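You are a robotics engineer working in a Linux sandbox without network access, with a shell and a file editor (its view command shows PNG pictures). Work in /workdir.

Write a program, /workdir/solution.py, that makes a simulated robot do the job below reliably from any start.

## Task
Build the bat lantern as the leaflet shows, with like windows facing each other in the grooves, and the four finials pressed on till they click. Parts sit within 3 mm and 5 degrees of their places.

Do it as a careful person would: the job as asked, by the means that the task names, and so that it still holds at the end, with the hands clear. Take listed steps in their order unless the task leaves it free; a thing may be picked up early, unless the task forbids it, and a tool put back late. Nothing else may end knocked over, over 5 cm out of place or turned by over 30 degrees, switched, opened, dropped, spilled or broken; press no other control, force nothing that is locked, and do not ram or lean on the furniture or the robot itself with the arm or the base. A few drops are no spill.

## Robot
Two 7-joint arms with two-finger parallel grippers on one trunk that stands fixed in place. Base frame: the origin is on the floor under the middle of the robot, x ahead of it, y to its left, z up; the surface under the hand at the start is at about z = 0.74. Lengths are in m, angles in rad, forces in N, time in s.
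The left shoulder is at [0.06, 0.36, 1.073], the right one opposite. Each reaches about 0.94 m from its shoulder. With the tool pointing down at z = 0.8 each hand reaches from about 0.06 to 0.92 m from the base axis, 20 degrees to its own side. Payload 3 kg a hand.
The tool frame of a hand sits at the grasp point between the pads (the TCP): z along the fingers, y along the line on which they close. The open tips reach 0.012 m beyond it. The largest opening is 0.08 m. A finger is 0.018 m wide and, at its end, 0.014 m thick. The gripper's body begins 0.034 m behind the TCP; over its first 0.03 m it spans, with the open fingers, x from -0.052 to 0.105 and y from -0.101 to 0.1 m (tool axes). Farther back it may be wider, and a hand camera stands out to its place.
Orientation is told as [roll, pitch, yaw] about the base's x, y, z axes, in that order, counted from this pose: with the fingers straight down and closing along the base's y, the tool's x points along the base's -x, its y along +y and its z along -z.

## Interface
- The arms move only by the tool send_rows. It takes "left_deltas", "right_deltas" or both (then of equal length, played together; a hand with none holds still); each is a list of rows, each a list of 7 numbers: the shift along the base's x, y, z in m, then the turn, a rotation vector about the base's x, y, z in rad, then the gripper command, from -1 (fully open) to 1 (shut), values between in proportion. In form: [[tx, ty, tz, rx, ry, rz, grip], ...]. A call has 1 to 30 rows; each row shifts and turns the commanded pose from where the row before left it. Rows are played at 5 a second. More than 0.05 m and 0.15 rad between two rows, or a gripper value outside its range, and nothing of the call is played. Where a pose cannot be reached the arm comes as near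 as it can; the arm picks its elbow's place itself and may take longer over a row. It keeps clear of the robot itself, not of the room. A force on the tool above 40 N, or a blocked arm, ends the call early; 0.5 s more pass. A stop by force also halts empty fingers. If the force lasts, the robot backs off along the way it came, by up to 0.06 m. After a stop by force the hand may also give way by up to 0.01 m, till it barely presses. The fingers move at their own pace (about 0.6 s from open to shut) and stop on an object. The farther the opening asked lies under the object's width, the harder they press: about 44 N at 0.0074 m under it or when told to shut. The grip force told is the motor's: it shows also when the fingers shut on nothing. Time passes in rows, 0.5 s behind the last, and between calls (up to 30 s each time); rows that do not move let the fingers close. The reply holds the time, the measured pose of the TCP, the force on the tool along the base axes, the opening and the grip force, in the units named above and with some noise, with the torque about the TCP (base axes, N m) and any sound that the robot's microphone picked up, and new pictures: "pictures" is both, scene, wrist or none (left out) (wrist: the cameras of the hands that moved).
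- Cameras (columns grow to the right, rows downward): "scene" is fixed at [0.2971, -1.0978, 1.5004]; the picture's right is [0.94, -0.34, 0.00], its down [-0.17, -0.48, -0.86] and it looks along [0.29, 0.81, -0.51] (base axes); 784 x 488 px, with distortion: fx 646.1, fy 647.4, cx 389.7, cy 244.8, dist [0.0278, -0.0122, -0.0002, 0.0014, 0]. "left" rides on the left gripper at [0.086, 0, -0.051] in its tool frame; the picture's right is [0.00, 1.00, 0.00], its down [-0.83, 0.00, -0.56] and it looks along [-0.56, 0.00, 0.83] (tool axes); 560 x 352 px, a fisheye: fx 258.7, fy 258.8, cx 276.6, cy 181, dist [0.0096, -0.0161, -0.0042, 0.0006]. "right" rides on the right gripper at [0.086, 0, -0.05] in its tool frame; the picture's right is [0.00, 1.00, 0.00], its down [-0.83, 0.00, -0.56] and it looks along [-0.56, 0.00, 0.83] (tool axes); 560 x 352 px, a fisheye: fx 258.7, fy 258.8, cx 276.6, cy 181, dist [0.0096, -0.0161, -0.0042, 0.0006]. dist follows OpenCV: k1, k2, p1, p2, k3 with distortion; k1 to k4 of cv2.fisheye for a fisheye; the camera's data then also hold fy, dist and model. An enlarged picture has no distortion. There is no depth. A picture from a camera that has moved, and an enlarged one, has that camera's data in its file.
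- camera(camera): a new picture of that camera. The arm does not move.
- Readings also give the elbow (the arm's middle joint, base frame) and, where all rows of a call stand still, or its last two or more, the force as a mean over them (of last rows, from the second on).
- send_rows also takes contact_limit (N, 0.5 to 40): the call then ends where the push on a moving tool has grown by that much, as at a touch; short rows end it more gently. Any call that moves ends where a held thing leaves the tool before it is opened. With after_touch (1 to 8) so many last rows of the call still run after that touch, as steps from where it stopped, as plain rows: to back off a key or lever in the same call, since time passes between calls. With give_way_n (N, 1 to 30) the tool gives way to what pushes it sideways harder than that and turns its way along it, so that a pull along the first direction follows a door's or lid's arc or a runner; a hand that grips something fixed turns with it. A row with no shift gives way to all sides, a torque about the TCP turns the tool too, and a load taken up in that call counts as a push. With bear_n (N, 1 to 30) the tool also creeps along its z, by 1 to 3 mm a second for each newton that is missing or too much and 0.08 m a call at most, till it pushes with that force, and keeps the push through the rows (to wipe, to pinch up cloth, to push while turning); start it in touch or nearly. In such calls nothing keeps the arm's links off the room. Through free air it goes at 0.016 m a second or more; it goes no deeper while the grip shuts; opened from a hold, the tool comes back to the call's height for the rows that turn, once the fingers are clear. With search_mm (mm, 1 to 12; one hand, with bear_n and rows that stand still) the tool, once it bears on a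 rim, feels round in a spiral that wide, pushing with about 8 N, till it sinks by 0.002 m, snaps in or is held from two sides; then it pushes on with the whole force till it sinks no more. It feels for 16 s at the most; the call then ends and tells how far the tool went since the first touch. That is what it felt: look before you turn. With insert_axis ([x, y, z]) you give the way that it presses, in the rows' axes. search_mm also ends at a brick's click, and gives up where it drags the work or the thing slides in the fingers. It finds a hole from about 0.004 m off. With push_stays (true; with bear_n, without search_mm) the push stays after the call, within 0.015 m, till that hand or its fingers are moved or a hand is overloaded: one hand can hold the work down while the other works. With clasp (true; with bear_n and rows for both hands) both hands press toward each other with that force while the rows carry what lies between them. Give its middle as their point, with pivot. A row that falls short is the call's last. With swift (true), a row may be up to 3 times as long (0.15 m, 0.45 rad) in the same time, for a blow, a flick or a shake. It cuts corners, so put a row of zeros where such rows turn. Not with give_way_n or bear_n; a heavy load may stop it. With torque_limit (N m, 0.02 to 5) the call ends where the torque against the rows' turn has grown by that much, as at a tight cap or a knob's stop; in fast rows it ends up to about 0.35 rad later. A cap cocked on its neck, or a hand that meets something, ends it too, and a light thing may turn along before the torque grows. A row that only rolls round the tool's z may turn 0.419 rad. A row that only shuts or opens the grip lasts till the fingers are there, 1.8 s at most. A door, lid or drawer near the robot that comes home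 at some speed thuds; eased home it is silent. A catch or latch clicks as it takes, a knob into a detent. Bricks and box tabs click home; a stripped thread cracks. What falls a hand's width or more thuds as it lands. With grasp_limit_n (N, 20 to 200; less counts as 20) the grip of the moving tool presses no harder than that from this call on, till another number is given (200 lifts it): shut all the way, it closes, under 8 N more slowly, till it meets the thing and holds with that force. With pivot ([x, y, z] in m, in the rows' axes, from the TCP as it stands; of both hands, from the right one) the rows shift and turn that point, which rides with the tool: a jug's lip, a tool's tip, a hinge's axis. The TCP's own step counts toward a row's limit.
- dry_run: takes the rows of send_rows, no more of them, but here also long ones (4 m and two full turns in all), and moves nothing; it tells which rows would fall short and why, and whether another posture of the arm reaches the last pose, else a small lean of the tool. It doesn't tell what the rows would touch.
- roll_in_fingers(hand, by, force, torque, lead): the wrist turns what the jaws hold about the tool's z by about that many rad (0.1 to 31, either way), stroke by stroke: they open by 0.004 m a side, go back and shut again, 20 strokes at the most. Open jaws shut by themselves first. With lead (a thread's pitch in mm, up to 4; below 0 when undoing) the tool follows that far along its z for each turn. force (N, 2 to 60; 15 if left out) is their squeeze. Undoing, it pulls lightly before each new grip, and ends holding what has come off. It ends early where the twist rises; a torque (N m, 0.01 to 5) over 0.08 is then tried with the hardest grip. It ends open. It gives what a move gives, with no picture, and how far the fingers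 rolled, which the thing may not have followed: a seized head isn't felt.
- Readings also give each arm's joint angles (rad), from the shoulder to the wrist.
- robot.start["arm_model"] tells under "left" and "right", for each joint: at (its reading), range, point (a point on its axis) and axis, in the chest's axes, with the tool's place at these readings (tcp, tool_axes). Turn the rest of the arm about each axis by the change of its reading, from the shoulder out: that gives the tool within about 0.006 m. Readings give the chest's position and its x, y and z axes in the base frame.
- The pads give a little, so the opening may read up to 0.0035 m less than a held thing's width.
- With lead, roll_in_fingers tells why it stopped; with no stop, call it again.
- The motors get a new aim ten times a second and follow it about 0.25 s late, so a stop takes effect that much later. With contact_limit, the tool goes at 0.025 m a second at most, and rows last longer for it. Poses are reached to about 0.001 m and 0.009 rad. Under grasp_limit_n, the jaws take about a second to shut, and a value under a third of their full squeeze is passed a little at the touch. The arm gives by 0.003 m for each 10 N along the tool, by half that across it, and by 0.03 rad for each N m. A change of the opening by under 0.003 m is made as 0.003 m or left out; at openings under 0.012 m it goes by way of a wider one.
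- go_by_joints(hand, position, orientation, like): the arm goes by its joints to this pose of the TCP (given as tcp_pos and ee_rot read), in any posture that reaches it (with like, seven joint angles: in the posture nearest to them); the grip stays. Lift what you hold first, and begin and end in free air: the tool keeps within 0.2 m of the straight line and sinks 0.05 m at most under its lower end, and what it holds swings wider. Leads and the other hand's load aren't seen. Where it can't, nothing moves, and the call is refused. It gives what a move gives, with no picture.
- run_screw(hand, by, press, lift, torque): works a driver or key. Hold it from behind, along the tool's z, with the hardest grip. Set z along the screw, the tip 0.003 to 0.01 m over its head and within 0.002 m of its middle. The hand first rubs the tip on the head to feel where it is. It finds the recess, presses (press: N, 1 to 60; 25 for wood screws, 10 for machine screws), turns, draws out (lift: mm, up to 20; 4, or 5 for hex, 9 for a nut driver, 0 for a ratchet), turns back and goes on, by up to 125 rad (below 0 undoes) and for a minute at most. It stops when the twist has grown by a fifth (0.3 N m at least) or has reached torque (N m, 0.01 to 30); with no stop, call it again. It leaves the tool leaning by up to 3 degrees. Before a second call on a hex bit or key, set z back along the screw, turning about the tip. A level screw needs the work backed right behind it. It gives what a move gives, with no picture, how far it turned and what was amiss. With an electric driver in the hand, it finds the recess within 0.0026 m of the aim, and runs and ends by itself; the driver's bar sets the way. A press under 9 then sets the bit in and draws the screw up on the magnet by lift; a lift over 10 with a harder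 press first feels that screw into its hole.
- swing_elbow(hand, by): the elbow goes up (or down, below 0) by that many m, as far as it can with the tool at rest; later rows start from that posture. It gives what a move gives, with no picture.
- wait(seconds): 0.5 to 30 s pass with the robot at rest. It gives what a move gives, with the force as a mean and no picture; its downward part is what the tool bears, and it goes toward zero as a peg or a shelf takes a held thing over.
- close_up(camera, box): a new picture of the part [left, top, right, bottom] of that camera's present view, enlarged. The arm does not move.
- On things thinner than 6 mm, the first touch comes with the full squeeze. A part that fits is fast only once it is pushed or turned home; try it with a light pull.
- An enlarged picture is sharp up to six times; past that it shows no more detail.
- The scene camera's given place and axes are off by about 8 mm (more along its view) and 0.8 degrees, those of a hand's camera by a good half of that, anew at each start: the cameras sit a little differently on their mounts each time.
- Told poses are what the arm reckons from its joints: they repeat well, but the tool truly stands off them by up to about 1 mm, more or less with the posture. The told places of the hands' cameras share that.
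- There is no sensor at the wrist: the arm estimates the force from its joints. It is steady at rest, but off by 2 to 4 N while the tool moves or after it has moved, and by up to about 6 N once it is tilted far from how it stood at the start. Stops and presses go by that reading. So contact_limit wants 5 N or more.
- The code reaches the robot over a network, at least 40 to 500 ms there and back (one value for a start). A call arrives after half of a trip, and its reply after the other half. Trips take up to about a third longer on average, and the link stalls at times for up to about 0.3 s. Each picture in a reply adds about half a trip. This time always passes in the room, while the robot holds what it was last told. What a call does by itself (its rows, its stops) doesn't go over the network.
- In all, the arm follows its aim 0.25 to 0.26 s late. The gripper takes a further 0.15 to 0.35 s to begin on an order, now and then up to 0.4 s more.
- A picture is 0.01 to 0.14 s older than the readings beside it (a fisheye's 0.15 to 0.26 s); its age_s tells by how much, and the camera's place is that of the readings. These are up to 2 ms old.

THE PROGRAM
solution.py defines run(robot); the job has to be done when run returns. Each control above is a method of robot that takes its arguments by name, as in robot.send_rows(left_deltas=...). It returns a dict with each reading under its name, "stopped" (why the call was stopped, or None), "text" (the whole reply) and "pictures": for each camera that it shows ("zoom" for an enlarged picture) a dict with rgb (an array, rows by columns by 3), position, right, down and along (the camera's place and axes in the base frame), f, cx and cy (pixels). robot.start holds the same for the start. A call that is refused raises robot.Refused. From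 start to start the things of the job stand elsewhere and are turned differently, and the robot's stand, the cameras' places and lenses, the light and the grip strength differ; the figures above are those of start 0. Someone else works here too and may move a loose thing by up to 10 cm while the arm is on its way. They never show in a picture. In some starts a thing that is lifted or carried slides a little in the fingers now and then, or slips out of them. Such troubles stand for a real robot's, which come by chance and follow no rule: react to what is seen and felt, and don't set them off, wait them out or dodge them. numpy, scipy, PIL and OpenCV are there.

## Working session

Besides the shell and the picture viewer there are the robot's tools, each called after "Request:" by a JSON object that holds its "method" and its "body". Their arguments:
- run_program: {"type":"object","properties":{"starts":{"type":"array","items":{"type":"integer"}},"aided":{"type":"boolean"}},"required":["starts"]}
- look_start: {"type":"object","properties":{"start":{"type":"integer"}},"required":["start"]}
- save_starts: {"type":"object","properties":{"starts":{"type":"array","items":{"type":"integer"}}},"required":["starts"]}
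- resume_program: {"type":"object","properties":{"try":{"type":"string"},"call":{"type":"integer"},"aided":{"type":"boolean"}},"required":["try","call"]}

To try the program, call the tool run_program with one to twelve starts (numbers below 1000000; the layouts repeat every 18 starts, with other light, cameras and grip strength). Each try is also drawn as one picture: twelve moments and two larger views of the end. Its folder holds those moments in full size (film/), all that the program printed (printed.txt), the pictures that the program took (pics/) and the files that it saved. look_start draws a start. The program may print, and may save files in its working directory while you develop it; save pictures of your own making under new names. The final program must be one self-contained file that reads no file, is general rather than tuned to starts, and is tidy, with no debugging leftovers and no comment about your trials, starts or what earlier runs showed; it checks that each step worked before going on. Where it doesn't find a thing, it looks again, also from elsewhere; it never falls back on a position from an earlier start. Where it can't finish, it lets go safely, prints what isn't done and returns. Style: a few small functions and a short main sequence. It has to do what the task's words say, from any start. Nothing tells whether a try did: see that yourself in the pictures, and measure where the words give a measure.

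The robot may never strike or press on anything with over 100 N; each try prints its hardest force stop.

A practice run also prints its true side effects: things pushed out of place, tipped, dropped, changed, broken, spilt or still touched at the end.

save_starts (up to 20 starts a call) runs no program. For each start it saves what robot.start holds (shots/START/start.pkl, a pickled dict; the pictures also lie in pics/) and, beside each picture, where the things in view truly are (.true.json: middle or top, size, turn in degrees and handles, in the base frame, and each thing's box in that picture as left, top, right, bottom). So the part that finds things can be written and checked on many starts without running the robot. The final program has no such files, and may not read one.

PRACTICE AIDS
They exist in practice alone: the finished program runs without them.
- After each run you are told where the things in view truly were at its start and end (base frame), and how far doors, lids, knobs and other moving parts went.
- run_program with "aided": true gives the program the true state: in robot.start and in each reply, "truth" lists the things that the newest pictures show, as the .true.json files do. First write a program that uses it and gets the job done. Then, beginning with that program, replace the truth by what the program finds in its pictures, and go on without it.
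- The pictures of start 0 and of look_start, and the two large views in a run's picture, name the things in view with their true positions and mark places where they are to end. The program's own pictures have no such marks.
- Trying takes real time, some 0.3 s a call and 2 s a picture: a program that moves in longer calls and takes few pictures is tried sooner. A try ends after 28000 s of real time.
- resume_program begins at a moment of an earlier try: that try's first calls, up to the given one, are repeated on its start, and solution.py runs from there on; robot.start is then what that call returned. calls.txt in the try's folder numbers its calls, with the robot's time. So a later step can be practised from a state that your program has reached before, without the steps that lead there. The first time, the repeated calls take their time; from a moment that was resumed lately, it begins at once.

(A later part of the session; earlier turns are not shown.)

```bash
cd /workdir; cat src/e_plan.py src/f_job.py
```

```text
# ---------------------------------------------------------------- planning

Plan = namedtuple("Plan", "cost arm turn grip goal seats")
SLACK = 10 * MM


def grasp(place, shape, grip):
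    """The tool pose for a grip, raised till the fingertips clear what the part rests on; None if too high."""
    site = place @ grip.site
    tool = site @ pose(-3.5 * MM * Z)
    tips = lowest(hand(tool, grip.width + SLACK)[:2])
    tool = raised(tool, max(0, lowest([(shape, place)]) + 1.2 * MM - tips))
    x, y, z = moved(inv(tool), site[:3, 3])
    return tool if abs(x) < 6.8 * MM and abs(y) < 3 * MM and z < 10.4 * MM else None


def awkwardness(arm, tools):
    """A first guess at how hard tool poses are for an arm: leaning, twisted or far away."""
    heading = np.arctan2(-tools[..., 1, 0], -tools[..., 0, 0]) + arm.sign * 30 * DEG
    reach = norm(tools[..., :2, 3] - 0.2 * tools[..., :2, 2] - arm.pivots[0, :2], axis=-1)
    return (tilt(tools) / 25) ** 2 + 0.2 * (1 - np.cos(heading)) + (reach / 0.8) ** 6 + 30 * tools[..., 2, 1] ** 2


def crowding(arm, tool, opening, things, floor, lift):
    """How tight it is to bring the hand straight down to a pose; infinite where it can't be done."""
    room = lowest([(PALM, tool)]) - floor - 2 * MM
    for height in (0, 0.015, 0.03, 0.06, 0.1):
        room = gap(hand(raised(tool, height), opening), things, min(room, 0.015)) if room > MM else 0
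    postures = [arm.posture(raised(tool, height)) for height in (0, lift) if room > MM]
    if not postures or any(joints is None for joints in postures):
        return np.inf
    wrist = arm.forward(postures[0])[2][4:5]
    clear = all(shape.distance(moved(inv(place), wrist))[0] > 0.075 for shape, place in things)
    return 5 * MM / room + postures[0][4] ** 2 / 4 if clear and wrist[0, 2] > floor + 0.08 else np.inf


def best_plan(arms, part, goals, things, floor):
    """The easiest way to take a part to one of the goals, given as (pose, cost, whether it is the seat)."""
    places, costs, seats = (np.array(column) for column in zip(*goals))
    options = []
    for grip, yaw in product(part.kind.grips, range(0, 360, 360 // part.kind.turns)):
        place = part.place @ spin(Z, yaw)
        tool = grasp(place, part.shape, grip)
        if tool is not None and tool[2, 2] < -0.6 and abs(tool[2, 1]) < 0.45:
            puts = places @ inv(place) @ tool
            allowed = (puts[:, 2, 2] < np.where(seats & (part.shape is FINIAL), -0.93, -0.6)) & (abs(puts[:, 2, 1]) < 0.3)
            for arm in arms if allowed.any() else []:
                guesses = np.where(allowed, costs + awkwardness(arm, puts), np.inf) + awkwardness(arm, tool) + grip.cost
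                options.append((guesses, arm, spin(Z, yaw), grip, tool, puts))
    best = Plan(np.inf, *[None] * 5)
    for guesses, arm, turn, grip, tool, puts in sorted(options, key=lambda option: option[0].min()):
        if guesses.min() + 0.7 >= best.cost:
            break
        opening = min(grip.width + SLACK, WIDEST)
        taking = crowding(arm, tool, opening, things + [(part.shape, part.place)], lowest([(part.shape, part.place)]), 0.055)
        for index in np.argsort(guesses)[:16]:
            if guesses[index] + taking + 0.35 >= best.cost:
                break
            early = early_release(part, grip) if seats[index] else 0
            lift = part.kind.depth + 0.025 - early
            cost = guesses[index] + taking + crowding(arm, raised(puts[index], early), opening, things,
                                                      floor(places[index, :3, 3]), lift)
            if cost < best.cost:
                best = Plan(cost, arm, turn, grip, places[index], seats[index])
    return best if best.arm else None


def early_release(part, grip):
    """A window held by its edges has to be let go above its seat, before the fingers meet the pins."""
    return 0.036 if grip.width > 0.06 else 0


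# ---------------------------------------------------------------- the job

TABLE_MIDDLE = np.array([0.66, 0, 0.746])
LOOKOUTS = [((-0.03, 0.17), 0.38, 0, 22), ((0.05, 0.12), 0.33, -70, 25), ((0.1, 0.08), 0.3, 0, 10),
            ((-0.18, 0.15), 0.36, 0, 5), ((0, 0.38), 0.34, 0, 25), ((0.08, 0.25), 0.3, 50, 25)]
SURE = 0.55


class Bench:
    """What is known of the table, and the steps that are done on it."""

    def __init__(self, robot):
        self.arms = [Arm(robot, side) for side in ("left", "right")]
        self.parts = lantern_parts()
        self.base, self.board, self.working = self.parts[0], None, list(self.arms)

    def things(self, *left_out):
        fixed = [] if self.board is None else [(BOARD, self.board), (BACKDROP, self.board)]
        return fixed + [(part.shape, part.place) for part in self.parts if part.place is not None and part not in left_out]

    def floor(self, point):
        """The height of the mat, or of the table beside it."""
        if self.board is None:
            return TABLE_MIDDLE[2]
        x, y, _ = moved(inv(self.board), point) / MM
        return self.board[2, 3] - (0 if x > -140 and abs(y) < 360 else 6 * MM)

    def use(self, arm):
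        """Parks any other arm."""
        for other in self.working:
            if other is not arm:
                other.travel(at(380, 470 * other.sign, 1030, -20 * other.sign) @ DOWN, self.things())
        self.working = [arm] if arm else []

    def views(self, near=None):
        """Takes the hands to one lookout after another, first to some that face a given point."""
        middle = TABLE_MIDDLE if self.board is None else self.board[:3, 3]
        arms = sorted(self.arms, key=lambda arm: arm not in self.working)
        tools = [(arm, arm.viewpoint(near * (1, 1, 0) + middle * Z, 0.3, heading, 22))
                 for arm in arms for heading in (0, -80) if near is not None]
        tools += [(arm, arm.viewpoint(middle + (x, y * arm.sign, 0), *angle)) for (x, y), *angle in LOOKOUTS for arm in arms]
        for arm, tool in tools:
            if arm.posture(tool) is not None and gap(hand(tool, 0), self.things()) > 0.02:
                self.use(arm)
                arm.set_opening(0)
                arm.travel(tool, self.things())
                view = arm.look()
                arm.mat = mat_tint(view, middle[2]) if arm.mat is None else arm.mat
                yield arm, view

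    def recognise(self, arm, kind, spot):
        """The pose of a part of this kind at a spot of its colour, or None if a close look shows none."""
        view = arm.look(spot + block(1, 1, -1, 1) * kind.shape.radius)
        place, share = best_rest(view, kind, spot, self.floor(spot), self.things())
        inside = moved(place, 0.75 * kind.shape.cloud + 0.25 * kind.shape.middle)
        shown = coloured(view, kind, inside[None], arm.mat)[0] & view.sees(inside, self.things())
        fits = share > SURE + 0.1 and shown.mean() > 0.25 and gap([(kind.shape, place)], self.things()) > -3 * MM
        return place if fits else None

    def search(self, parts, near=None):
        """Finds parts by their colour and shape, from as many lookouts as it takes."""
        for arm, view in self.views(near):
            for kind in KINDS.values():
                missing = [part for part in parts if part.kind is kind and part.place is None]
                spots = colour_spots(view, kind, self.things(), TABLE_MIDDLE[2] + 0.008, arm.mat) if missing else []
                for spot in spots[:7]:
                    if missing[-1].place is None:
                        next(part for part in missing if part.place is None).place = self.recognise(arm, kind, spot)
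            if all(part.place is not None for part in parts):
                return
        raise Trouble("not found: " + ", ".join(part.kind.name for part in parts if part.place is None))

    def survey(self):
        """Finds the base, sets up the cameras on it, then finds the holders and the loose parts."""
        self.use(None)
        self.search([self.base])
        base = self.base.place
        base = at(*base[:3, 3] / MM, (np.arctan2(base[1, 0], base[0, 0]) / DEG + 45) % 90 - 45)
        base[2, 3] = TABLE_MIDDLE[2]
        for arm in self.arms:
            self.use(arm)
            base = arm.calibrate(base, self.things())
        self.base.place, self.base.seated = base, True
        views = [view for _, view in islice(self.views(), 2)]
        fits = [fit(BOARD, base, views, (wide, wide, 0.3, 0.05, 0.05, wide / 5), self.things()) for wide in (5, 50, 50, 50)]
        self.board = max(fits, key=lambda found: found[1])[0]
        for part in self.parts:
            if part.holder is not None:
                part.place = self.board @ part.holder
        for shapes in ((CANDLE, ROOF), (FINIAL,)):
            self.search([part for part in self.parts if part.shape in shapes])

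    def refit(self, part, views, spread, held=()):
        """Sets a part's pose by pictures, if it shows in them. What is seated on the base moves with it."""
        wide = np.maximum(spread, (8, 8, 0, 0, 0, 6) if part is self.base else spread)
        place, share = fit_near_or_far(part.shape, part.place, views, spread, wide, self.things(part) + list(held))
        if share > SURE:
            motion = place @ inv(part.place)
            for other in self.parts:
                if other is part or part is self.base and other.seated:
                    other.place = motion @ other.place
        return share > SURE

    def look_around(self, arm, part, angles):
        """Close-ups of a part, with the hand turned about it by each angle that is free."""
        views, start, pivot = [], arm.tool, pose(moved(part.place, part.shape.middle))
        for angle in angles:
            tool = pivot @ spin(Z, angle) @ inv(pivot) @ start
            joints = arm.posture(tool)
            if angle == 0 or joints is not None and abs(joints[6] - arm.joints[6]) < 2 and gap(arm.solids(tool), self.things()) > 0.005:
                if angle:
                    arm.travel(tool, [])
                views.append(arm.look(part.corners()))
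        return views

    def seat_of(self, part):
        """Where a part belongs, going by where the parts that bear it really stand."""
        planned = np.array([point for _, point in part.supports]) * MM
        found = np.array([moved(bearer.place @ inv(bearer.seat), point) for (bearer, _), point in zip(part.supports, planned)])
        yaw = np.angle(np.vdot(*[(points - points.mean(0)) @ (1, 1j, 0) for points in (planned, found)]))
        return pose(found.mean(0), Z * yaw) @ pose(-planned.mean(0)) @ part.seat

    def spare_places(self, part, things):
        """Goals on free spots that both arms reach: standing, or lying with the top away from the robot."""
        spots = moved(self.board, np.array(list(product((-190, *range(-100, 131, 30)), range(-320, 321, 40), [0]))) * MM)
        spots[:, 2] = [self.floor(spot) for spot in spots]
        room = np.min([shape.distance(moved(inv(place), spots + 0.01 * Z)) for shape, place in things], axis=0)
        merit = np.minimum(room, 0.07) + np.minimum(norm(spots - self.base.place[:3, 3], axis=1), 0.18)
        merit -= np.max([norm(spots - arm.pivots[0], axis=1) for arm in self.arms], axis=0) / 8
        merit -= norm(spots - part.place[:3, 3], axis=1) / 30
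        attitudes = [(rest @ spin(Z, yaw), 20) for rest in part.kind.rests[1:] for yaw in (0, 180)]
        if part.shape in (CANDLE, FINIAL, ROOF):
            attitudes += [(spin(Z, yaw) @ spin(Y, lean), abs(lean) / 15 + (12 if tilt(part.place) < 30 else 5))
                          for yaw in range(0, 360, 30) for lean in (-15, 0, 15)]
        goals = []
        for _ in range(3):
            spot = spots[merit.argmax()]
            merit -= norm(spots - spot, axis=1) < 0.1
            for attitude, cost in attitudes:
                place = pose(spot) @ attitude @ pose(-part.shape.middle)
                goals.append((raised(place, spot[2] - lowest([(part.shape, place)])), cost, False))
        return goals

    def plan(self, part, seat=True, things=None):
        things = things or self.things(part)
        goals = [(self.seat_of(part) @ spin(Z, yaw), 0, True) for yaw in range(0, 360, 360 // part.kind.turns) if seat]
        return best_plan(self.arms, part, goals + self.spare_places(part, things), things, self.floor)

    def shut_in_later(self, part):
        """Whether a finial lies where it is easier to take now than once the lantern stands."""
        if part.shape is not FINIAL or part.place is None or tilt(part.place) < 30 or part.tries > 1:
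            return False
        walls = [other for other in self.parts if other.shape not in (FINIAL, ROOF)]
        later = self.plan(part, False, self.things(part, *walls) + [(w.shape, self.base.place @ w.seat) for w in walls])
        if later and later.cost < 25:
            return False
        now = self.plan(part, False)
        return now is not None and (later is None or now.cost < later.cost - 2)

    def pick(self, part, seat):
        """Hovers over a part, looks whether it is still there, and lifts it. Gives the plan."""
        for _ in range(4):
            if part.place is None:
                self.search([part], part.last_seen)
            plan = self.plan(part, seat)
            if plan is None:
                raise Trouble(f"no way to grasp the {part.kind.name}")
            arm, expected = plan.arm, part.place
            self.use(arm)
            arm.set_opening(plan.grip.width + SLACK)
            arm.travel(raised(grasp(part.place @ plan.turn, part.shape, plan.grip), 0.055), self.things())
            if not self.refit(part, [arm.look(part.corners())], (3, 3, 0.8, 2, 2, 4)):
                part.lose()
                continue
            tool = grasp(part.place @ plan.turn, part.shape, plan.grip)
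            if tool is not None and apart(part.shape, part.place, expected) < 5 * MM:
                break
        else:
            raise Trouble(f"the {part.kind.name} is not where it was seen")
        if arm.settle(raised(tool, 8 * MM), np.zeros(3), 0.8 * MM):
            arm.play([tool], 2 * MM, contact_limit=8)
        if arm.tool[2, 3] > tool[2, 3] + 2.5 * MM:
            raise Trouble(f"the fingers met something beside the {part.kind.name}")
        arm.set_opening(0)
        arm.play([])
        if not plan.grip.width / 2 < arm.opening < plan.grip.width + 1.5 * MM:
            raise Trouble(f"the {part.kind.name} is not between the fingers")
        arm.part, arm.width, arm.hold = part, arm.opening, inv(tool) @ part.place @ plan.turn
        arm.hold[:3, 3] += moved(inv(arm.tool), tool[:3, 3]) * (1, 0, 1)
        part.lose()
        arm.play([raised(arm.tool, 0.02)], 5 * MM)
        return plan

    def check_hold(self, arm, view):
        """Sees how the part sits in the fingers now."""
        place, _ = fit_near_or_far(arm.part.shape, arm.tool @ arm.hold, [view], (0.7, 0.3, 0.7, 0.7, 1, 0.7),
                                   (4, 0.5, 4, 1, 6, 1), self.things(), arm.tool)
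        arm.hold = inv(arm.tool) @ place

    def aim(self, arm, turn):
        """Hovers over the seat, looks at the part and at what will bear it. Gives the part's goal."""
        part = arm.part
        bearers = list(dict.fromkeys([self.base] + [bearer for bearer, _ in part.supports]))
        arm.travel(raised(self.seat_of(part), part.kind.depth + 0.025) @ turn @ inv(arm.hold), self.things())
        view = arm.look(np.r_[moved(arm.tool @ arm.hold, part.shape.corners), np.concatenate([b.corners() for b in bearers])])
        for bearer in bearers:
            spread = (2, 2, 0.4, 0.15, 0.15, 1.5) if bearer is self.base else (0.7, 0.7, 0.4, 0.7, 0.7, 1.5)
            self.refit(bearer, [view], spread, arm.solids(arm.tool)[3:])
        self.check_hold(arm, view)
        return self.seat_of(part) @ turn

    def push_in(self, arm, goal):
        """Lowers the held part straight into its seat, feeling for the way in if it lands on the rim."""
        depth, tool, force = arm.part.kind.depth, goal @ inv(arm.hold), 30 if arm.part.shape is FINIAL else 10
        if not arm.settle(raised(tool, depth + 2 * MM), arm.hold[:3, 3], 0.4 * MM):
            return False
        for _ in range(4):
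            left = (arm.tool @ arm.hold)[2, 3] - goal[2, 3]
            arm.play([raised(arm.tool, -left - 4 * MM)], MM, contact_limit=7 if left > depth - 1.5 * MM else force)
            left = (arm.tool @ arm.hold)[2, 3] - goal[2, 3]
            if left < 1.3 * MM:
                return True
            if left > depth - 1.5 * MM:
                arm.play([], rests=3, bear_n=10, search_mm=3, insert_axis=[0, 0, -1])
        return False

    def slide_in(self, arm, goal, early, attempt):
        """Puts one corner of the held window into its groove, then the other, and slides it down."""
        aside = (0, 0.5, -0.5)[attempt % 3]
        rim = raised(goal, arm.part.kind.depth)
        tools = [rim @ at(x, aside, z) @ spin(Y, roll) @ inv(arm.hold) for x, z, roll in
                 ((-1.5, 4.4, 4), (-1.5, -0.8, 4), (1.2, -0.8, 4), (1.2, -6, 4), (0, -12, 0))]
        if not arm.settle(tools[0], arm.hold[:3, 3], 0.5 * MM) or arm.play(tools[1:], MM, contact_limit=7)["stopped"]:
            return False
        tool = raised(goal @ inv(arm.hold), early)
        for _ in range(3):
            if arm.tool[2, 3] > tool[2, 3] + 8 * MM:
                arm.play([raised(tool, 5 * MM)], 4 * MM, contact_limit=10)
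            arm.play([raised(tool, 0 if early else -3 * MM)], MM, contact_limit=8)
            if arm.tool[2, 3] < tool[2, 3] + 1.5 * MM:
                return True
        return False

    def let_go(self, arm, expected, spread):
        """Opens the fingers, rises and looks where the part has come to rest."""
        part, arm.part = arm.part, None
        part.place = expected
        arm.set_opening(arm.width + SLACK)
        arm.play([raised(arm.tool, 0.02), raised(arm.tool, 0.05)], 0.01)
        if not self.refit(part, self.look_around(arm, part, (-40, 40) if part.shape in (BAT, STAR) else (0,)), spread):
            part.lose()
            raise Trouble(f"the {part.kind.name} did not stay where it was put")

    def insert(self, plan):
        arm, part = plan.arm, plan.arm.part
        turn, early = inv(self.seat_of(part)) @ plan.goal, early_release(part, plan.grip)
        for attempt in range(8):
            goal = self.aim(arm, turn)
            if self.slide_in(arm, goal, early, attempt) if part.shape in (BAT, STAR) else self.push_in(arm, goal):
                self.let_go(arm, goal @ inv(turn), (1.5, 1.5, 1.5 + early / MM / 3, 2, 2, 2))
                part.seated = apart(part.shape, part.place, self.seat_of(part)) < 3.5 * MM
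                if not part.seated:
                    raise Trouble(f"the {part.kind.name} is not home")
                return
            arm.play([raised(arm.tool, goal[2, 3] + part.kind.depth + 0.025 - (arm.tool @ arm.hold)[2, 3])], 5 * MM)
        raise Trouble(f"the {part.kind.name} does not go in")

    def put_aside(self, arm, goal):
        """Sets the held part down on the mat."""
        part = arm.part
        arm.travel(raised(goal, 0.03) @ inv(arm.hold), self.things())
        self.check_hold(arm, arm.look(moved(arm.tool @ arm.hold, part.shape.corners)))
        tool = goal @ inv(arm.hold)
        tool = raised(tool, self.board[2, 3] + 0.7 * MM - lowest(hand(tool, arm.width + SLACK) + arm.solids(tool)[3:]))
        arm.play([raised(tool, 6 * MM)], 0.01)
        arm.play([tool], 1.5 * MM, contact_limit=7)
        rest = pose(goal[:3, 3], np.cross(goal[:3, 2], Z) * (tilt(goal) < 30)) @ pose(-goal[:3, 3]) @ goal
        self.let_go(arm, raised(rest, self.board[2, 3] - lowest([(part.shape, rest)])), (3, 3, 0.5, 1, 1, 5))

    def advance(self, part, seat=True):
        """Takes a part to its seat, or else to where it can be grasped better."""
        plan = self.pick(part, seat)
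        if plan.seats:
            self.insert(plan)
        else:
            self.put_aside(plan.arm, plan.goal)

    def recover(self):
        """Sets down whatever is held, and lifts the hands clear."""
        for arm in self.working:
            if arm.part:
                arm.part.last_seen = arm.tool[:3, 3]
                arm.part = None
            arm.set_opening(arm.opening + SLACK)
            arm.play([raised(arm.tool, max(0, 0.96 - arm.tool[2, 3]))], 0.01)

    def next_part(self):
        """The least tried part of the leaflet's first unfinished step."""
        waiting = [part for part in self.parts if not part.seated]
        return min((part for part in waiting if part.kind is waiting[0].kind), key=lambda part: part.tries, default=None)


def run(robot):
    bench = Bench(robot)
    bench.survey()
    while (part := bench.next_part()) and part.tries < 5:
        early = [other for other in bench.parts if part.shape not in (FINIAL, ROOF) and bench.shut_in_later(other)]
        part = early[0] if early else part
        part.tries += 1
        try:
            bench.advance(part, seat=not early)
        except (Trouble, robot.Refused) as trouble:
            print(trouble)
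            bench.recover()
    bench.use(None)
    missing = [part.kind.name for part in bench.parts if not part.seated]
    print("Not done: " + ", ".join(missing) if missing else "The lantern is built.")
```

```bash
cd /workdir; cat dev/logx.py dev/mk.sh dev/ed.py; ls runs/012_start0 | head -30; ls runs/012_start0 | wc -l; wc -l runs/012_start*/log.txt
```

```text
# ======== development logging
import builtins, traceback, time, os, re, pickle
_LOG = open('log.txt', 'w'); _S = dict(n=0, truth=[], clock=0, depth=0, quiet=0)
def L(*a): builtins.print('%6.1f' % _S['clock'], *a, file=_LOG); _LOG.flush()
def print(*a): L('PRINT', *a); builtins.print(*a)
_N = {id(v): k for k, v in list(globals().items()) if isinstance(v, Shape)}
def _r(v, d=1): return np.round(np.asarray(v, float), d).tolist()
def _show(T): return '%s rpy%s' % (_r(T[:3, 3] / MM), _r(Rotation.from_matrix(T[:3, :3]).as_euler('xyz', degrees=True)))
def _d(a, b): s = step_between(a, b); return '%s %s' % (_r(s[:3] / MM, 2), _r(s[3:] / DEG, 2))
def _overlay(view, shape, place, others, text):
    im = np.ascontiguousarray(np.asarray(view.lens['rgb'])[:, :, ::-1]).copy()
    px, ac, _, _ = outline(view, shape, place, others, np.eye(4))
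    if len(px):
        off, s = edge_offsets(view, px, ac, 2)
        for p, o, ss in zip(px, off, s):
            cv2.circle(im, tuple(np.round(p * 16).astype(int).tolist()), 8, (0, 255, 0) if abs(o) < 1.2 and ss > 0.5 else (255, 0, 255), -1, cv2.LINE_AA, 4)
    _S['n'] += 1; cv2.putText(im, '%d %s' % (_S['n'], text), (4, 16), 0, 0.55, (0, 255, 255), 2)
    cv2.imwrite('f%03d.jpg' % _S['n'], im, [1, 85]); return len(px)
_TN = dict(BASE='lantern base', CANDLE='pillar candle', POST='grooved post', BAT='bat window', STAR='star window', FRAME='top frame', FINIAL='finial', ROOF='lantern roof')
def _truth(shape, place):
    c = moved(place, shape.middle); ts = [t for t in _S['truth'] if t['name'] == _TN.get(_N.get(id(shape)))]
    if not ts: return ''
    t = min(ts, key=lambda t: norm(t['centre'] - c)); return 'TRUTH d%s yaw %s tilt %s' % (_r((c - t['centre']) / MM), t['yaw'], t['tilt'])
_fit = fit
def fit(shape, guess, views, spread, others=(), frame=None):
    place, share = _fit(shape, guess, views, spread, others, frame)
    if not _S['quiet']:
        n = _overlay(views[0], shape, place, others, '%s %.2f' % (_N.get(id(shape)), share))
        L('   fit#%d' % _S['n'], _N.get(id(shape)), 'sh %.2f n%d' % (share, n), 'moved', _d(guess, place), 'at', _show(place), _truth(shape, place))
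    return place, share
_best_rest = best_rest
def best_rest(view, kind, spot, floor, things):
    _S['quiet'] += 1
    try: place, share = _best_rest(view, kind, spot, floor, things)
    finally: _S['quiet'] -= 1
    n = _overlay(view, kind.shape, place, things, 'rest %s %.2f' % (kind.name, share))
    L('   rest#%d' % _S['n'], kind.name, 'sh %.2f n%d' % (share, n), _show(place), _truth(kind.shape, place)); return place, share
class _Robot:
    def __init__(self, robot): self._r = robot; self.start = robot.start; self.Refused = robot.Refused; _S['truth'] = robot.start.get('truth', [])
    def __getattr__(self, name):
        def call(**kw):
            reply = getattr(self._r, name)(**kw)
            _S['clock'] = reply.get('clock', _S['clock']); _S['truth'] = reply.get('truth') or _S['truth']
            extra = [l for l in reply['text'].split('\n') if re.search('sound|hear|click|thud|since|slid|slip', l) and 'truth' not in l]
            if extra: L('      TEXT', [e[:200] for e in extra])
            return reply
        return call
_play = Arm.play
def _logged_play(self, waypoints, stride=0.04, rests=1, **options):
    reply = _play(self, waypoints, stride, rests, **options)
    if options or reply['stopped'] or (waypoints and norm(step_between(waypoints[-1], self.tool)[:3]) > 0.002):
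        L('      play', self.side[0], options, 'err', _d(waypoints[-1], self.tool) if waypoints else '', 'z %.1f' % (self.tool[2, 3] / MM), 'F', reply[self.side + '_wrist_force'], 'w', self.opening, (reply['stopped'] or '')[:95])
    return reply
Arm.play = _logged_play
def _wrap(cls, name, before=None, after=None):
    inner = getattr(cls, name)
    def outer(self, *a, **k):
        if before: L(name, before(self, *a, **k))
        out = inner(self, *a, **k)
        if after: L('  ->', name, after(self, out, *a, **k))
        return out
    setattr(cls, name, outer)
def _plan(part, pl):
    if pl is None: return 'NONE ' + part.kind.name
    tool = grasp(part.place @ pl.turn, part.shape, pl.grip); put = pl.goal @ inv(part.place @ pl.turn) @ tool
    f = lambda t: '%d/%d' % (np.arctan2(-t[1, 0], -t[0, 0]) / DEG, np.copysign(tilt(t), t[2, 0]))
    return f"{part.kind.name} w{pl.grip.width/MM:.0f} {pl.arm.side} {f(tool)}>{f(put)} {'seat' if pl.seats else 'aside'} cost {pl.cost:.1f} goal {_r(pl.goal[:3,3]/MM,0)}"
_bplan = Bench.plan
def _logged_plan(self, part, seat=True, things=None):
    o = _bplan(self, part, seat, things)
    if traceback.extract_stack()[-2].name != 'shut_in_later': L('  -> plan', _plan(part, o))
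    return o
Bench.plan = _logged_plan
_wrap(Bench, 'advance', lambda s, p, *a, **k: '=========== %s #%d try %d' % (p.kind.name, s.parts.index(p), p.tries))
_wrap(Bench, 'search', lambda s, ps, *a: [p.kind.name for p in ps])
_wrap(Bench, 'pick', None, lambda s, o, *a: 'w %.4f' % o.arm.opening)
_wrap(Bench, 'aim', None, lambda s, o, arm, *a: 'goal ' + _show(o) + ' hold ' + _show(arm.hold))
_wrap(Bench, 'push_in', None, lambda s, o, arm, goal: '%s off %s' % (o, _d(goal, arm.tool @ arm.hold)))
_wrap(Bench, 'slide_in', None, lambda s, o, arm, goal, *a: '%s off %s' % (o, _d(goal, arm.tool @ arm.hold)))
_wrap(Arm, 'settle', None, lambda s, o, goal, tip, tol: _r((moved(s.tool, tip) - moved(goal, tip)) / MM, 2))
_wrap(Arm, 'calibrate', None, lambda s, o, *a: 'mount ' + _show(s.mount) + ' base ' + _show(o) + _truth(BASE, o))
_run = run
def run(robot):
    t0 = time.time()
    try: _run(_Robot(robot))
    except Exception: L(traceback.format_exc()); builtins.print(traceback.format_exc()[-700:])
    L('END real %.0f s cpu %.0f' % (time.time() - t0, time.process_time()))
#!/bin/bash
# mk.sh [suffix files]
cd /workdir; cat src/[a-f]_*.py "$@" > solution.py; python3 -c "import ast;ast.parse(open('solution.py').read())"; wc -l solution.py
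def sub(f,a,b):
    f='/workdir/src/'+f if '/' not in f else f
    s=open(f).read(); assert s.count(a)==1,(f,a,s.count(a)); open(f,'w').write(s.replace(a,b))
def between(f,a,b,new):
    f='/workdir/src/'+f if '/' not in f else f
    s=open(f).read(); assert s.count(a)==1,(f,a,s.count(a)); i=s.index(a); j=s.index(b,i+1) if b else len(s); open(f,'w').write(s[:i]+new+s[j:])
calls.txt
f001.jpg
f002.jpg
f003.jpg
f004.jpg
f005.jpg
f006.jpg
f007.jpg
f008.jpg
f009.jpg
f010.jpg
f011.jpg
f012.jpg
f013.jpg
f014.jpg
f015.jpg
f016.jpg
f017.jpg
f018.jpg
f019.jpg
f020.jpg
f021.jpg
f022.jpg
f023.jpg
f024.jpg
f025.jpg
f026.jpg
f027.jpg
f028.jpg
f029.jpg
92
   204 runs/012_start0/log.txt
   361 runs/012_start1/log.txt
   178 runs/012_start5/log.txt
   282 runs/012_start7/log.txt
  1025 total
```

View /workdir/start0/pics/000_scene.png

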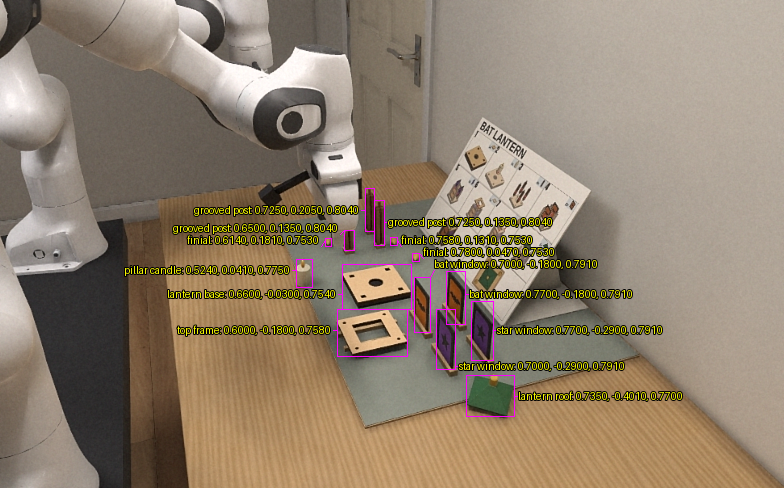

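```bash
cd /workdir; awk '/advance.*bat window/{p=1} p' runs/012_start0/log.txt | cut -c1-220 | head -90
```

```text
 288.0 advance =========== bat window #6 try 1
 288.0   -> plan bat window w3 right 89/0>90/0 seat cost 2.4 goal [699.0, -30.0, 762.0]
 301.5    fit#40 BAT sh 0.83 n194 moved [1.07, 0.77, 0.22] [0.16, -0.15, 0.01] at [699.6, -180.2, 745.8] rpy[-0.1, -0.2, 89.9] TRUTH d[-0.5, -0.3, -0.2] yaw -90.0 tilt 0
 301.5    fit#41 BAT sh 0.90 n194 moved [0.95, 0.53, 0.25] [0.09, -0.06, -0.01] at [699.5, -180.4, 745.8] rpy[-0.0, -0.1, 89.9] TRUTH d[-0.6, -0.5, -0.2] yaw -90.0 tilt 0
 301.5    fit#42 BAT sh 0.84 n194 moved [1.07, 0.71, 0.24] [0.12, -0.15, 0.0] at [699.6, -180.2, 745.8] rpy[-0.1, -0.1, 89.9] TRUTH d[-0.5, -0.4, -0.2] yaw -90.0 tilt 0
 305.9       play r {'contact_limit': 10} err [0.5, 0.94, -0.25] [-0.06, 0.01, 0.09] z 836.0 F [-1.6, -0.2, 1.1] w 0.0127 
 307.4       play r {'contact_limit': 10} err [0.3, -0.26, 0.15] [-0.06, 0.01, 0.09] z 836.4 F [-0.5, -0.3, 0.3] w 0.0127 
 307.4   -> settle [0.3, -0.26, 0.15]
 309.6       play r {'contact_limit': 8} err [-0.4, 0.24, 0.55] [-0.06, 0.01, 0.09] z 828.8 F [1.0, 0.0, 1.9] w 0.0127 
 314.1   -> pick w 0.0024
 317.1    fit#43 BASE sh 0.97 n468 moved [1.33, -1.15, 0.32] [0.02, 0.01, -0.11] at [659.6, -31.1, 746.2] rpy[-0.0, 0.0, -0.1] TRUTH d[-0.4, -1.1, 0.2] yaw -90.0 tilt 0
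 317.1    fit#44 POST sh 0.95 n475 moved [-0.17, -0.15, -0.04] [-0.1, -0.31, -0.65] at [699.7, -71.3, 753.2] rpy[-0.1, -0.1, -0.9] TRUTH d[-0.4, -1.2, 0.2] yaw -90.0 tilt 0
 317.1    fit#45 POST sh 0.97 n330 moved [0.12, 0.0, -0.02] [-0.45, -0.29, 0.22] at [699.8, 8.6, 753.2] rpy[-0.2, -0.1, 0.5] TRUTH d[-0.3, -1.1, 0.2] yaw -180.0 tilt 0
 317.1    fit#46 BAT sh 0.93 n244 moved [0.06, 0.17, 0.17] [0.03, 0.11, -0.12] at [698.3, -30.5, 878.9] rpy[0.0, -0.3, 90.0] TRUTH d[-0.7, -1.7, -0.1] yaw -90.0 tilt 0
 317.1   -> aim goal [699.7, -31.1, 762.7] rpy[0.0, 0.0, 89.9] hold [-0.0, -0.1, 82.9] rpy[-179.9, 0.0, -179.9]
 320.5       play r {'contact_limit': 10} err [0.54, 0.65, -0.88] [-0.38, 0.1, -0.28] z 939.9 F [0.9, 0.3, 0.7] w 0.0024 
 320.5   -> settle [0.36, 0.1, -0.84]
 326.4       play r {'contact_limit': 7} err [0.65, -0.37, -0.58] [0.15, -0.01, 0.18] z 924.0 F [-1.4, 2.4, 0.7] w 0.0024 
 331.3       play r {'contact_limit': 10} err [0.05, 0.03, -0.28] [0.15, -0.01, 0.18] z 850.3 F [0.3, 0.2, 2.0] w 0.0024 
 334.1       play r {'contact_limit': 8} err [0.95, 0.33, 2.22] [0.03, 0.11, -0.22] z 844.8 F [-0.1, 0.5, 3.9] w 0.0024 
 334.1   -> slide_in True off [0.79, 0.37, -0.78] [0.03, 0.11, -0.22]
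 344.7    fit#47 BAT sh 0.54 n379 moved [0.2, -1.09, -1.28] [0.34, -0.16, 0.03] at [699.9, -32.1, 761.4] rpy[-0.2, -0.3, 89.9] TRUTH d[-0.3, -2.4, -0.6] yaw -90.0 tilt 0
 344.7    fit#48 BAT sh 0.61 n380 moved [0.36, -0.93, -1.28] [-0.1, -0.25, -0.3] at [700.0, -32.0, 761.4] rpy[-0.3, 0.1, 89.6] TRUTH d[-0.2, -1.9, -0.6] yaw -90.0 tilt 0
 344.7    fit#49 BAT sh 0.51 n378 moved [0.13, -1.51, -1.03] [0.29, -0.23, 0.13] at [699.8, -32.6, 761.7] rpy[-0.2, -0.3, 90.0] TRUTH d[-0.4, -2.8, -0.3] yaw -90.0 tilt 0
 344.7 PRINT the bat window did not stay where it was put
 349.9 advance =========== bat window #7 try 1
 349.9   -> plan bat window w3 right 89/0>90/0 seat cost 2.4 goal [620.0, -31.0, 763.0]
 356.6    fit#50 BAT sh 0.93 n194 moved [0.82, 0.38, 0.17] [-0.18, -0.03, 0.03] at [769.3, -180.7, 745.7] rpy[-0.0, 0.2, 89.9] TRUTH d[-0.7, -0.6, -0.3] yaw -90.0 tilt 0
 360.9       play r {'contact_limit': 10} err [0.68, 1.16, -0.27] [0.16, -0.17, 0.18] z 835.9 F [-0.8, -0.3, 1.5] w 0.0134 
 362.4       play r {'contact_limit': 10} err [-0.22, 0.46, 0.03] [-0.36, 0.01, -0.33] z 836.2 F [-0.4, 1.9, 1.1] w 0.0134 
 362.4   -> settle [-0.22, 0.46, 0.03]
 364.5       play r {'contact_limit': 8} err [0.38, -0.24, 0.13] [0.16, -0.05, 0.18] z 828.3 F [0.5, -0.4, 1.8] w 0.0134 
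 369.0   -> pick w 0.0024
 372.4    fit#51 BASE sh 0.93 n447 moved [-0.24, 0.02, -0.12] [-0.04, 0.01, 0.1] at [659.3, -31.1, 746.1] rpy[-0.0, 0.0, 0.0] TRUTH d[-0.7, -1.1, 0.1] yaw -90.0 tilt 0
 372.4    fit#52 POST sh 0.95 n475 moved [-0.03, 0.1, -0.07] [-0.12, -0.19, -0.58] at [619.4, -71.0, 752.9] rpy[-0.1, -0.1, -0.7] TRUTH d[-0.7, -0.9, -0.1] yaw -90.0 tilt 0
 372.4    fit#53 POST sh 0.98 n336 moved [0.7, -0.51, -0.11] [-0.36, -0.28, 0.35] at [619.4, 8.8, 753.2] rpy[-0.3, -0.0, 0.7] TRUTH d[-0.6, -0.9, 0.2] yaw -90.0 tilt 0
 372.4    fit#54 BAT sh 0.93 n243 moved [0.06, 1.04, 0.19] [0.64, 0.11, -0.09] at [618.4, -31.2, 879.4] rpy[0.3, -0.7, 90.2] TRUTH d[-0.3, -1.8, 0.4] yaw -90.0 tilt 0
 372.4   -> aim goal [619.4, -30.7, 762.6] rpy[0.0, 0.0, 89.9] hold [-1.2, -0.1, 82.5] rpy[-179.9, 0.6, -179.9]
 375.7       play r {'contact_limit': 10} err [0.69, 0.52, -0.61] [-0.17, -0.3, 0.02] z 939.7 F [-0.3, -1.3, 0.5] w 0.0024 
 377.2       play r {'contact_limit': 10} err [-0.41, 0.72, 0.19] [-0.06, 0.21, 0.03] z 940.5 F [-0.4, 0.2, 1.4] w 0.0024 
 378.8       play r {'contact_limit': 10} err [0.49, 0.02, -0.31] [-0.06, 0.21, 0.03] z 940.0 F [0.1, 0.2, 1.3] w 0.0024 
 378.8   -> settle [0.19, -0.06, -0.31]
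 384.7       play r {'contact_limit': 7} err [-0.3, 0.08, 0.3] [0.12, -0.12, -0.4] z 924.4 F [-0.4, 0.5, 0.1] w 0.0024 
 389.7       play r {'contact_limit': 10} err [0.2, -0.12, -0.1] [0.12, -0.12, 0.11] z 850.0 F [-0.6, 0.7, 1.9] w 0.0024 
 392.4       play r {'contact_limit': 8} err [0.5, 0.08, 2.5] [-0.05, 0.11, 0.11] z 844.6 F [0.0, -0.7, 6.3] w 0.0024 
 392.4   -> slide_in True off [0.35, 0.01, -0.5] [-0.05, 0.11, 0.11]
 396.5       play r {} err [-0.8, -0.2, -3.1] [0.11, 0.0, 0.0] z 891.5 F [1.5, 1.0, 1.1] w 0.0125 
 403.4    fit#55 BAT sh 0.60 n378 moved [0.22, -0.86, -1.35] [0.35, -0.43, 0.04] at [619.6, -31.6, 761.2] rpy[-0.4, -0.3, 90.0] TRUTH d[-0.7, -1.9, -0.8] yaw -90.0 tilt 0
 403.4    fit#56 BAT sh 0.62 n378 moved [-0.36, -1.85, -1.44] [0.2, -0.05, 0.29] at [619.1, -32.6, 761.1] rpy[-0.0, -0.2, 90.2] TRUTH d[-1.0, -2.7, -0.9] yaw -90.0 tilt 0
 403.4    fit#57 BAT sh 0.59 n378 moved [0.18, -0.89, -1.36] [0.33, -0.39, 0.02] at [619.6, -31.6, 761.2] rpy[-0.4, -0.3, 89.9] TRUTH d[-0.7, -1.9, -0.8] yaw -90.0 tilt 0
 403.4 advance =========== bat window #6 try 2
 403.4 search ['bat window']
 413.6    rest#58 bat window sh 0.70 n438 [704.8, -28.8, 753.8] rpy[0.3, -1.9, 91.1] TRUTH d[5.0, -0.2, -8.2] yaw -90.0 tilt 0
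 432.1    rest#59 bat window sh 0.89 n441 [700.9, -30.2, 759.9] rpy[-0.7, 0.0, 90.0] TRUTH d[0.3, -0.2, -2.1] yaw -90.0 tilt 0
 449.8    rest#60 bat window sh 0.92 n327 [710.1, -23.3, 748.3] rpy[1.3, 0.6, 89.4] TRUTH d[11.1, 7.2, -13.7] yaw -90.0 tilt 0
 460.6    rest#61 bat window sh 0.93 n340 [706.0, -36.3, 751.6] rpy[0.5, 0.0, 89.5] TRUTH d[6.4, -6.3, -10.4] yaw -90.0 tilt 0
 490.5    rest#62 bat window sh 0.95 n433 [706.6, -26.8, 755.2] rpy[-0.0, -0.1, 90.3] TRUTH d[6.6, 3.1, -6.8] yaw -90.0 tilt 0
 501.1    rest#63 bat window sh 0.88 n388 [707.2, -35.6, 751.9] rpy[0.7, 0.4, 89.3] TRUTH d[7.7, -5.3, -10.1] yaw -90.0 tilt 0
 501.1    rest#64 bat window sh 0.95 n429 [704.7, -33.5, 755.6] rpy[-0.1, 0.1, 89.6] TRUTH d[4.6, -3.4, -6.4] yaw -90.0 tilt 0
 540.5 PRINT not found: bat window
 544.2 advance =========== bat window #6 try 3
 544.2 search ['bat window']
 552.2    rest#65 bat window sh 0.78 n441 [703.4, -29.5, 754.3] rpy[0.1, 0.1, 89.9] TRUTH d[3.5, 0.5, -7.7] yaw -90.0 tilt 0
 571.0    rest#66 bat window sh 0.75 n441 [703.8, -30.3, 756.2] rpy[-0.0, -0.7, 90.3] TRUTH d[3.8, -0.9, -5.8] yaw -90.0 tilt 0
 583.8       play r {} err [2.1, 1.8, -0.4] [0.18, 0.19, 0.23] z 1029.6 F [-0.1, -1.5, 0.0] w 0.0 
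 588.2    rest#67 bat window sh 0.92 n330 [706.9, -36.9, 750.1] rpy[0.7, -0.1, 89.8] TRUTH d[7.4, -7.0, -11.9] yaw -90.0 tilt 0
 598.8    rest#68 bat window sh 0.92 n327 [709.7, -23.4, 748.5] rpy[1.3, 0.7, 89.3] TRUTH d[10.7, 7.1, -13.5] yaw -90.0 tilt 0
 623.8       play r {} err [1.1, 1.9, 0.2] [-0.42, -0.03, -0.0] z 1030.2 F [0.1, 0.4, 0.9] w 0.0 
 628.3    rest#69 bat window sh 0.94 n429 [705.4, -34.0, 754.6] rpy[0.1, 0.2, 89.5] TRUTH d[5.5, -3.8, -7.4] yaw -90.0 tilt 0
 628.3    rest#70 bat window sh 0.96 n430 [704.8, -33.4, 755.5] rpy[0.0, 0.1, 89.6] TRUTH d[4.8, -3.4, -6.5] yaw -90.0 tilt 0
 640.4    rest#71 bat window sh 0.96 n433 [706.0, -27.3, 755.9] rpy[-0.1, -0.1, 90.1] TRUTH d[5.9, 2.6, -6.1] yaw -90.0 tilt 0
 678.1 PRINT not found: bat window
 681.9 advance =========== bat window #6 try 4
 681.9 search ['bat window']
 690.2    rest#72 bat window sh 0.74 n405 [705.0, -31.4, 752.6] rpy[0.6, -0.1, 90.0] TRUTH d[5.4, -1.5, -9.4] yaw -90.0 tilt 0
 703.1       play r {} err [1.8, 1.3, -0.7] [-0.16, -0.06, 0.23] z 1029.3 F [0.6, -1.9, 0.7] w 0.0 
 708.6    rest#73 bat window sh 0.68 n402 [704.1, -32.1, 752.0] rpy[0.5, 2.2, 88.7] TRUTH d[4.5, -0.4, -10.0] yaw -90.0 tilt 0
 726.3    rest#74 bat window sh 0.92 n327 [710.3, -23.0, 748.1] rpy[1.4, 0.7, 89.3] TRUTH d[11.3, 7.5, -13.9] yaw -90.0 tilt 0
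 737.1    rest#75 bat window sh 0.92 n388 [706.2, -36.3, 751.5] rpy[0.4, 0.1, 89.5] TRUTH d[6.6, -6.2, -10.5] yaw -90.0 tilt 0
 767.0    rest#76 bat window sh 0.94 n433 [706.9, -26.5, 755.1] rpy[0.0, -0.3, 90.3] TRUTH d[6.9, 3.3, -6.9] yaw -90.0 tilt 0
 778.1    rest#77 bat window sh 0.83 n330 [710.1, -38.6, 747.0] rpy[1.7, 0.9, 88.9] TRUTH d[11.5, -7.9, -15.0] yaw -90.0 tilt 0
 778.1    rest#78 bat window sh 0.93 n427 [704.8, -33.7, 755.4] rpy[-0.1, 0.2, 89.6] TRUTH d[4.7, -3.6, -6.6] yaw -90.0 tilt 0
 818.5 PRINT not found: bat window
 822.2 advance =========== bat window #6 try 5
 822.2 search ['bat window']
 830.6    rest#79 bat window sh 0.70 n419 [703.6, -31.8, 753.2] rpy[0.3, 1.9, 88.8] TRUTH d[3.9, -0.3, -8.9] yaw -90.0 tilt 0
 849.5    rest#80 bat window sh 0.93 n441 [702.0, -30.5, 760.2] rpy[-0.8, -0.0, 89.9] TRUTH d[1.4, -0.5, -1.8] yaw -90.0 tilt 0
 862.6       play r {} err [0.9, 1.5, -1.2] [0.07, 0.15, 0.11] z 1028.8 F [0.7, 1.4, 0.8] w 0.0 
 867.1    rest#81 bat window sh 0.93 n388 [705.9, -36.3, 751.6] rpy[0.4, 0.1, 89.4] TRUTH d[6.2, -6.2, -10.4] yaw -90.0 tilt 0
 878.1    rest#82 bat window sh 0.92 n328 [709.9, -22.9, 748.4] rpy[1.3, 0.7, 89.3] TRUTH d[10.9, 7.6, -13.6] yaw -90.0 tilt 0
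```

```bash
cd /workdir; python3 dev/mont.py pics/m.png 3 1 runs/012_start0/f046.jpg runs/012_start0/f047.jpg runs/012_start0/f048.jpg runs/012_start0/f055.jpg runs/012_start0/f059.jpg runs/012_start0/f062.jpg; cat dev/mont.py; ls runs/012_start0/pics | head -20; ls runs/012_start0/pics | wc -l
```

```text
import sys,cv2,numpy as np
def mont(files,out,cols=2,scale=1.0):
    ims=[]
    for f in files:
        im=cv2.imread(f)
        if scale!=1: im=cv2.resize(im,None,fx=scale,fy=scale,interpolation=cv2.INTER_AREA if scale<1 else cv2.INTER_CUBIC)
        cv2.putText(im,f.split('/')[-1][:-4],(3,14),cv2.FONT_HERSHEY_SIMPLEX,0.45,(0,255,255),1)
        ims.append(im)
    h=max(i.shape[0] for i in ims); w=max(i.shape[1] for i in ims)
    rows=(len(ims)+cols-1)//cols
    g=np.zeros((rows*h,cols*w,3),np.uint8)
    for k,im in enumerate(ims): g[k//cols*h:k//cols*h+im.shape[0],k%cols*w:k%cols*w+im.shape[1]]=im
    cv2.imwrite(out,g)
if __name__=='__main__':
    mont(sys.argv[4:],sys.argv[1],int(sys.argv[2]),float(sys.argv[3]))
000_left.json
000_left.png
000_right.json
000_right.png
000_scene.json
000_scene.png
007_left.json
007_left.png
008_zoom.json
008_zoom.png
010_zoom.json
010_zoom.png
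011_zoom.json
011_zoom.png
014_zoom.json
014_zoom.png
016_zoom.json
016_zoom.png
019_zoom.json
019_zoom.png
268
```

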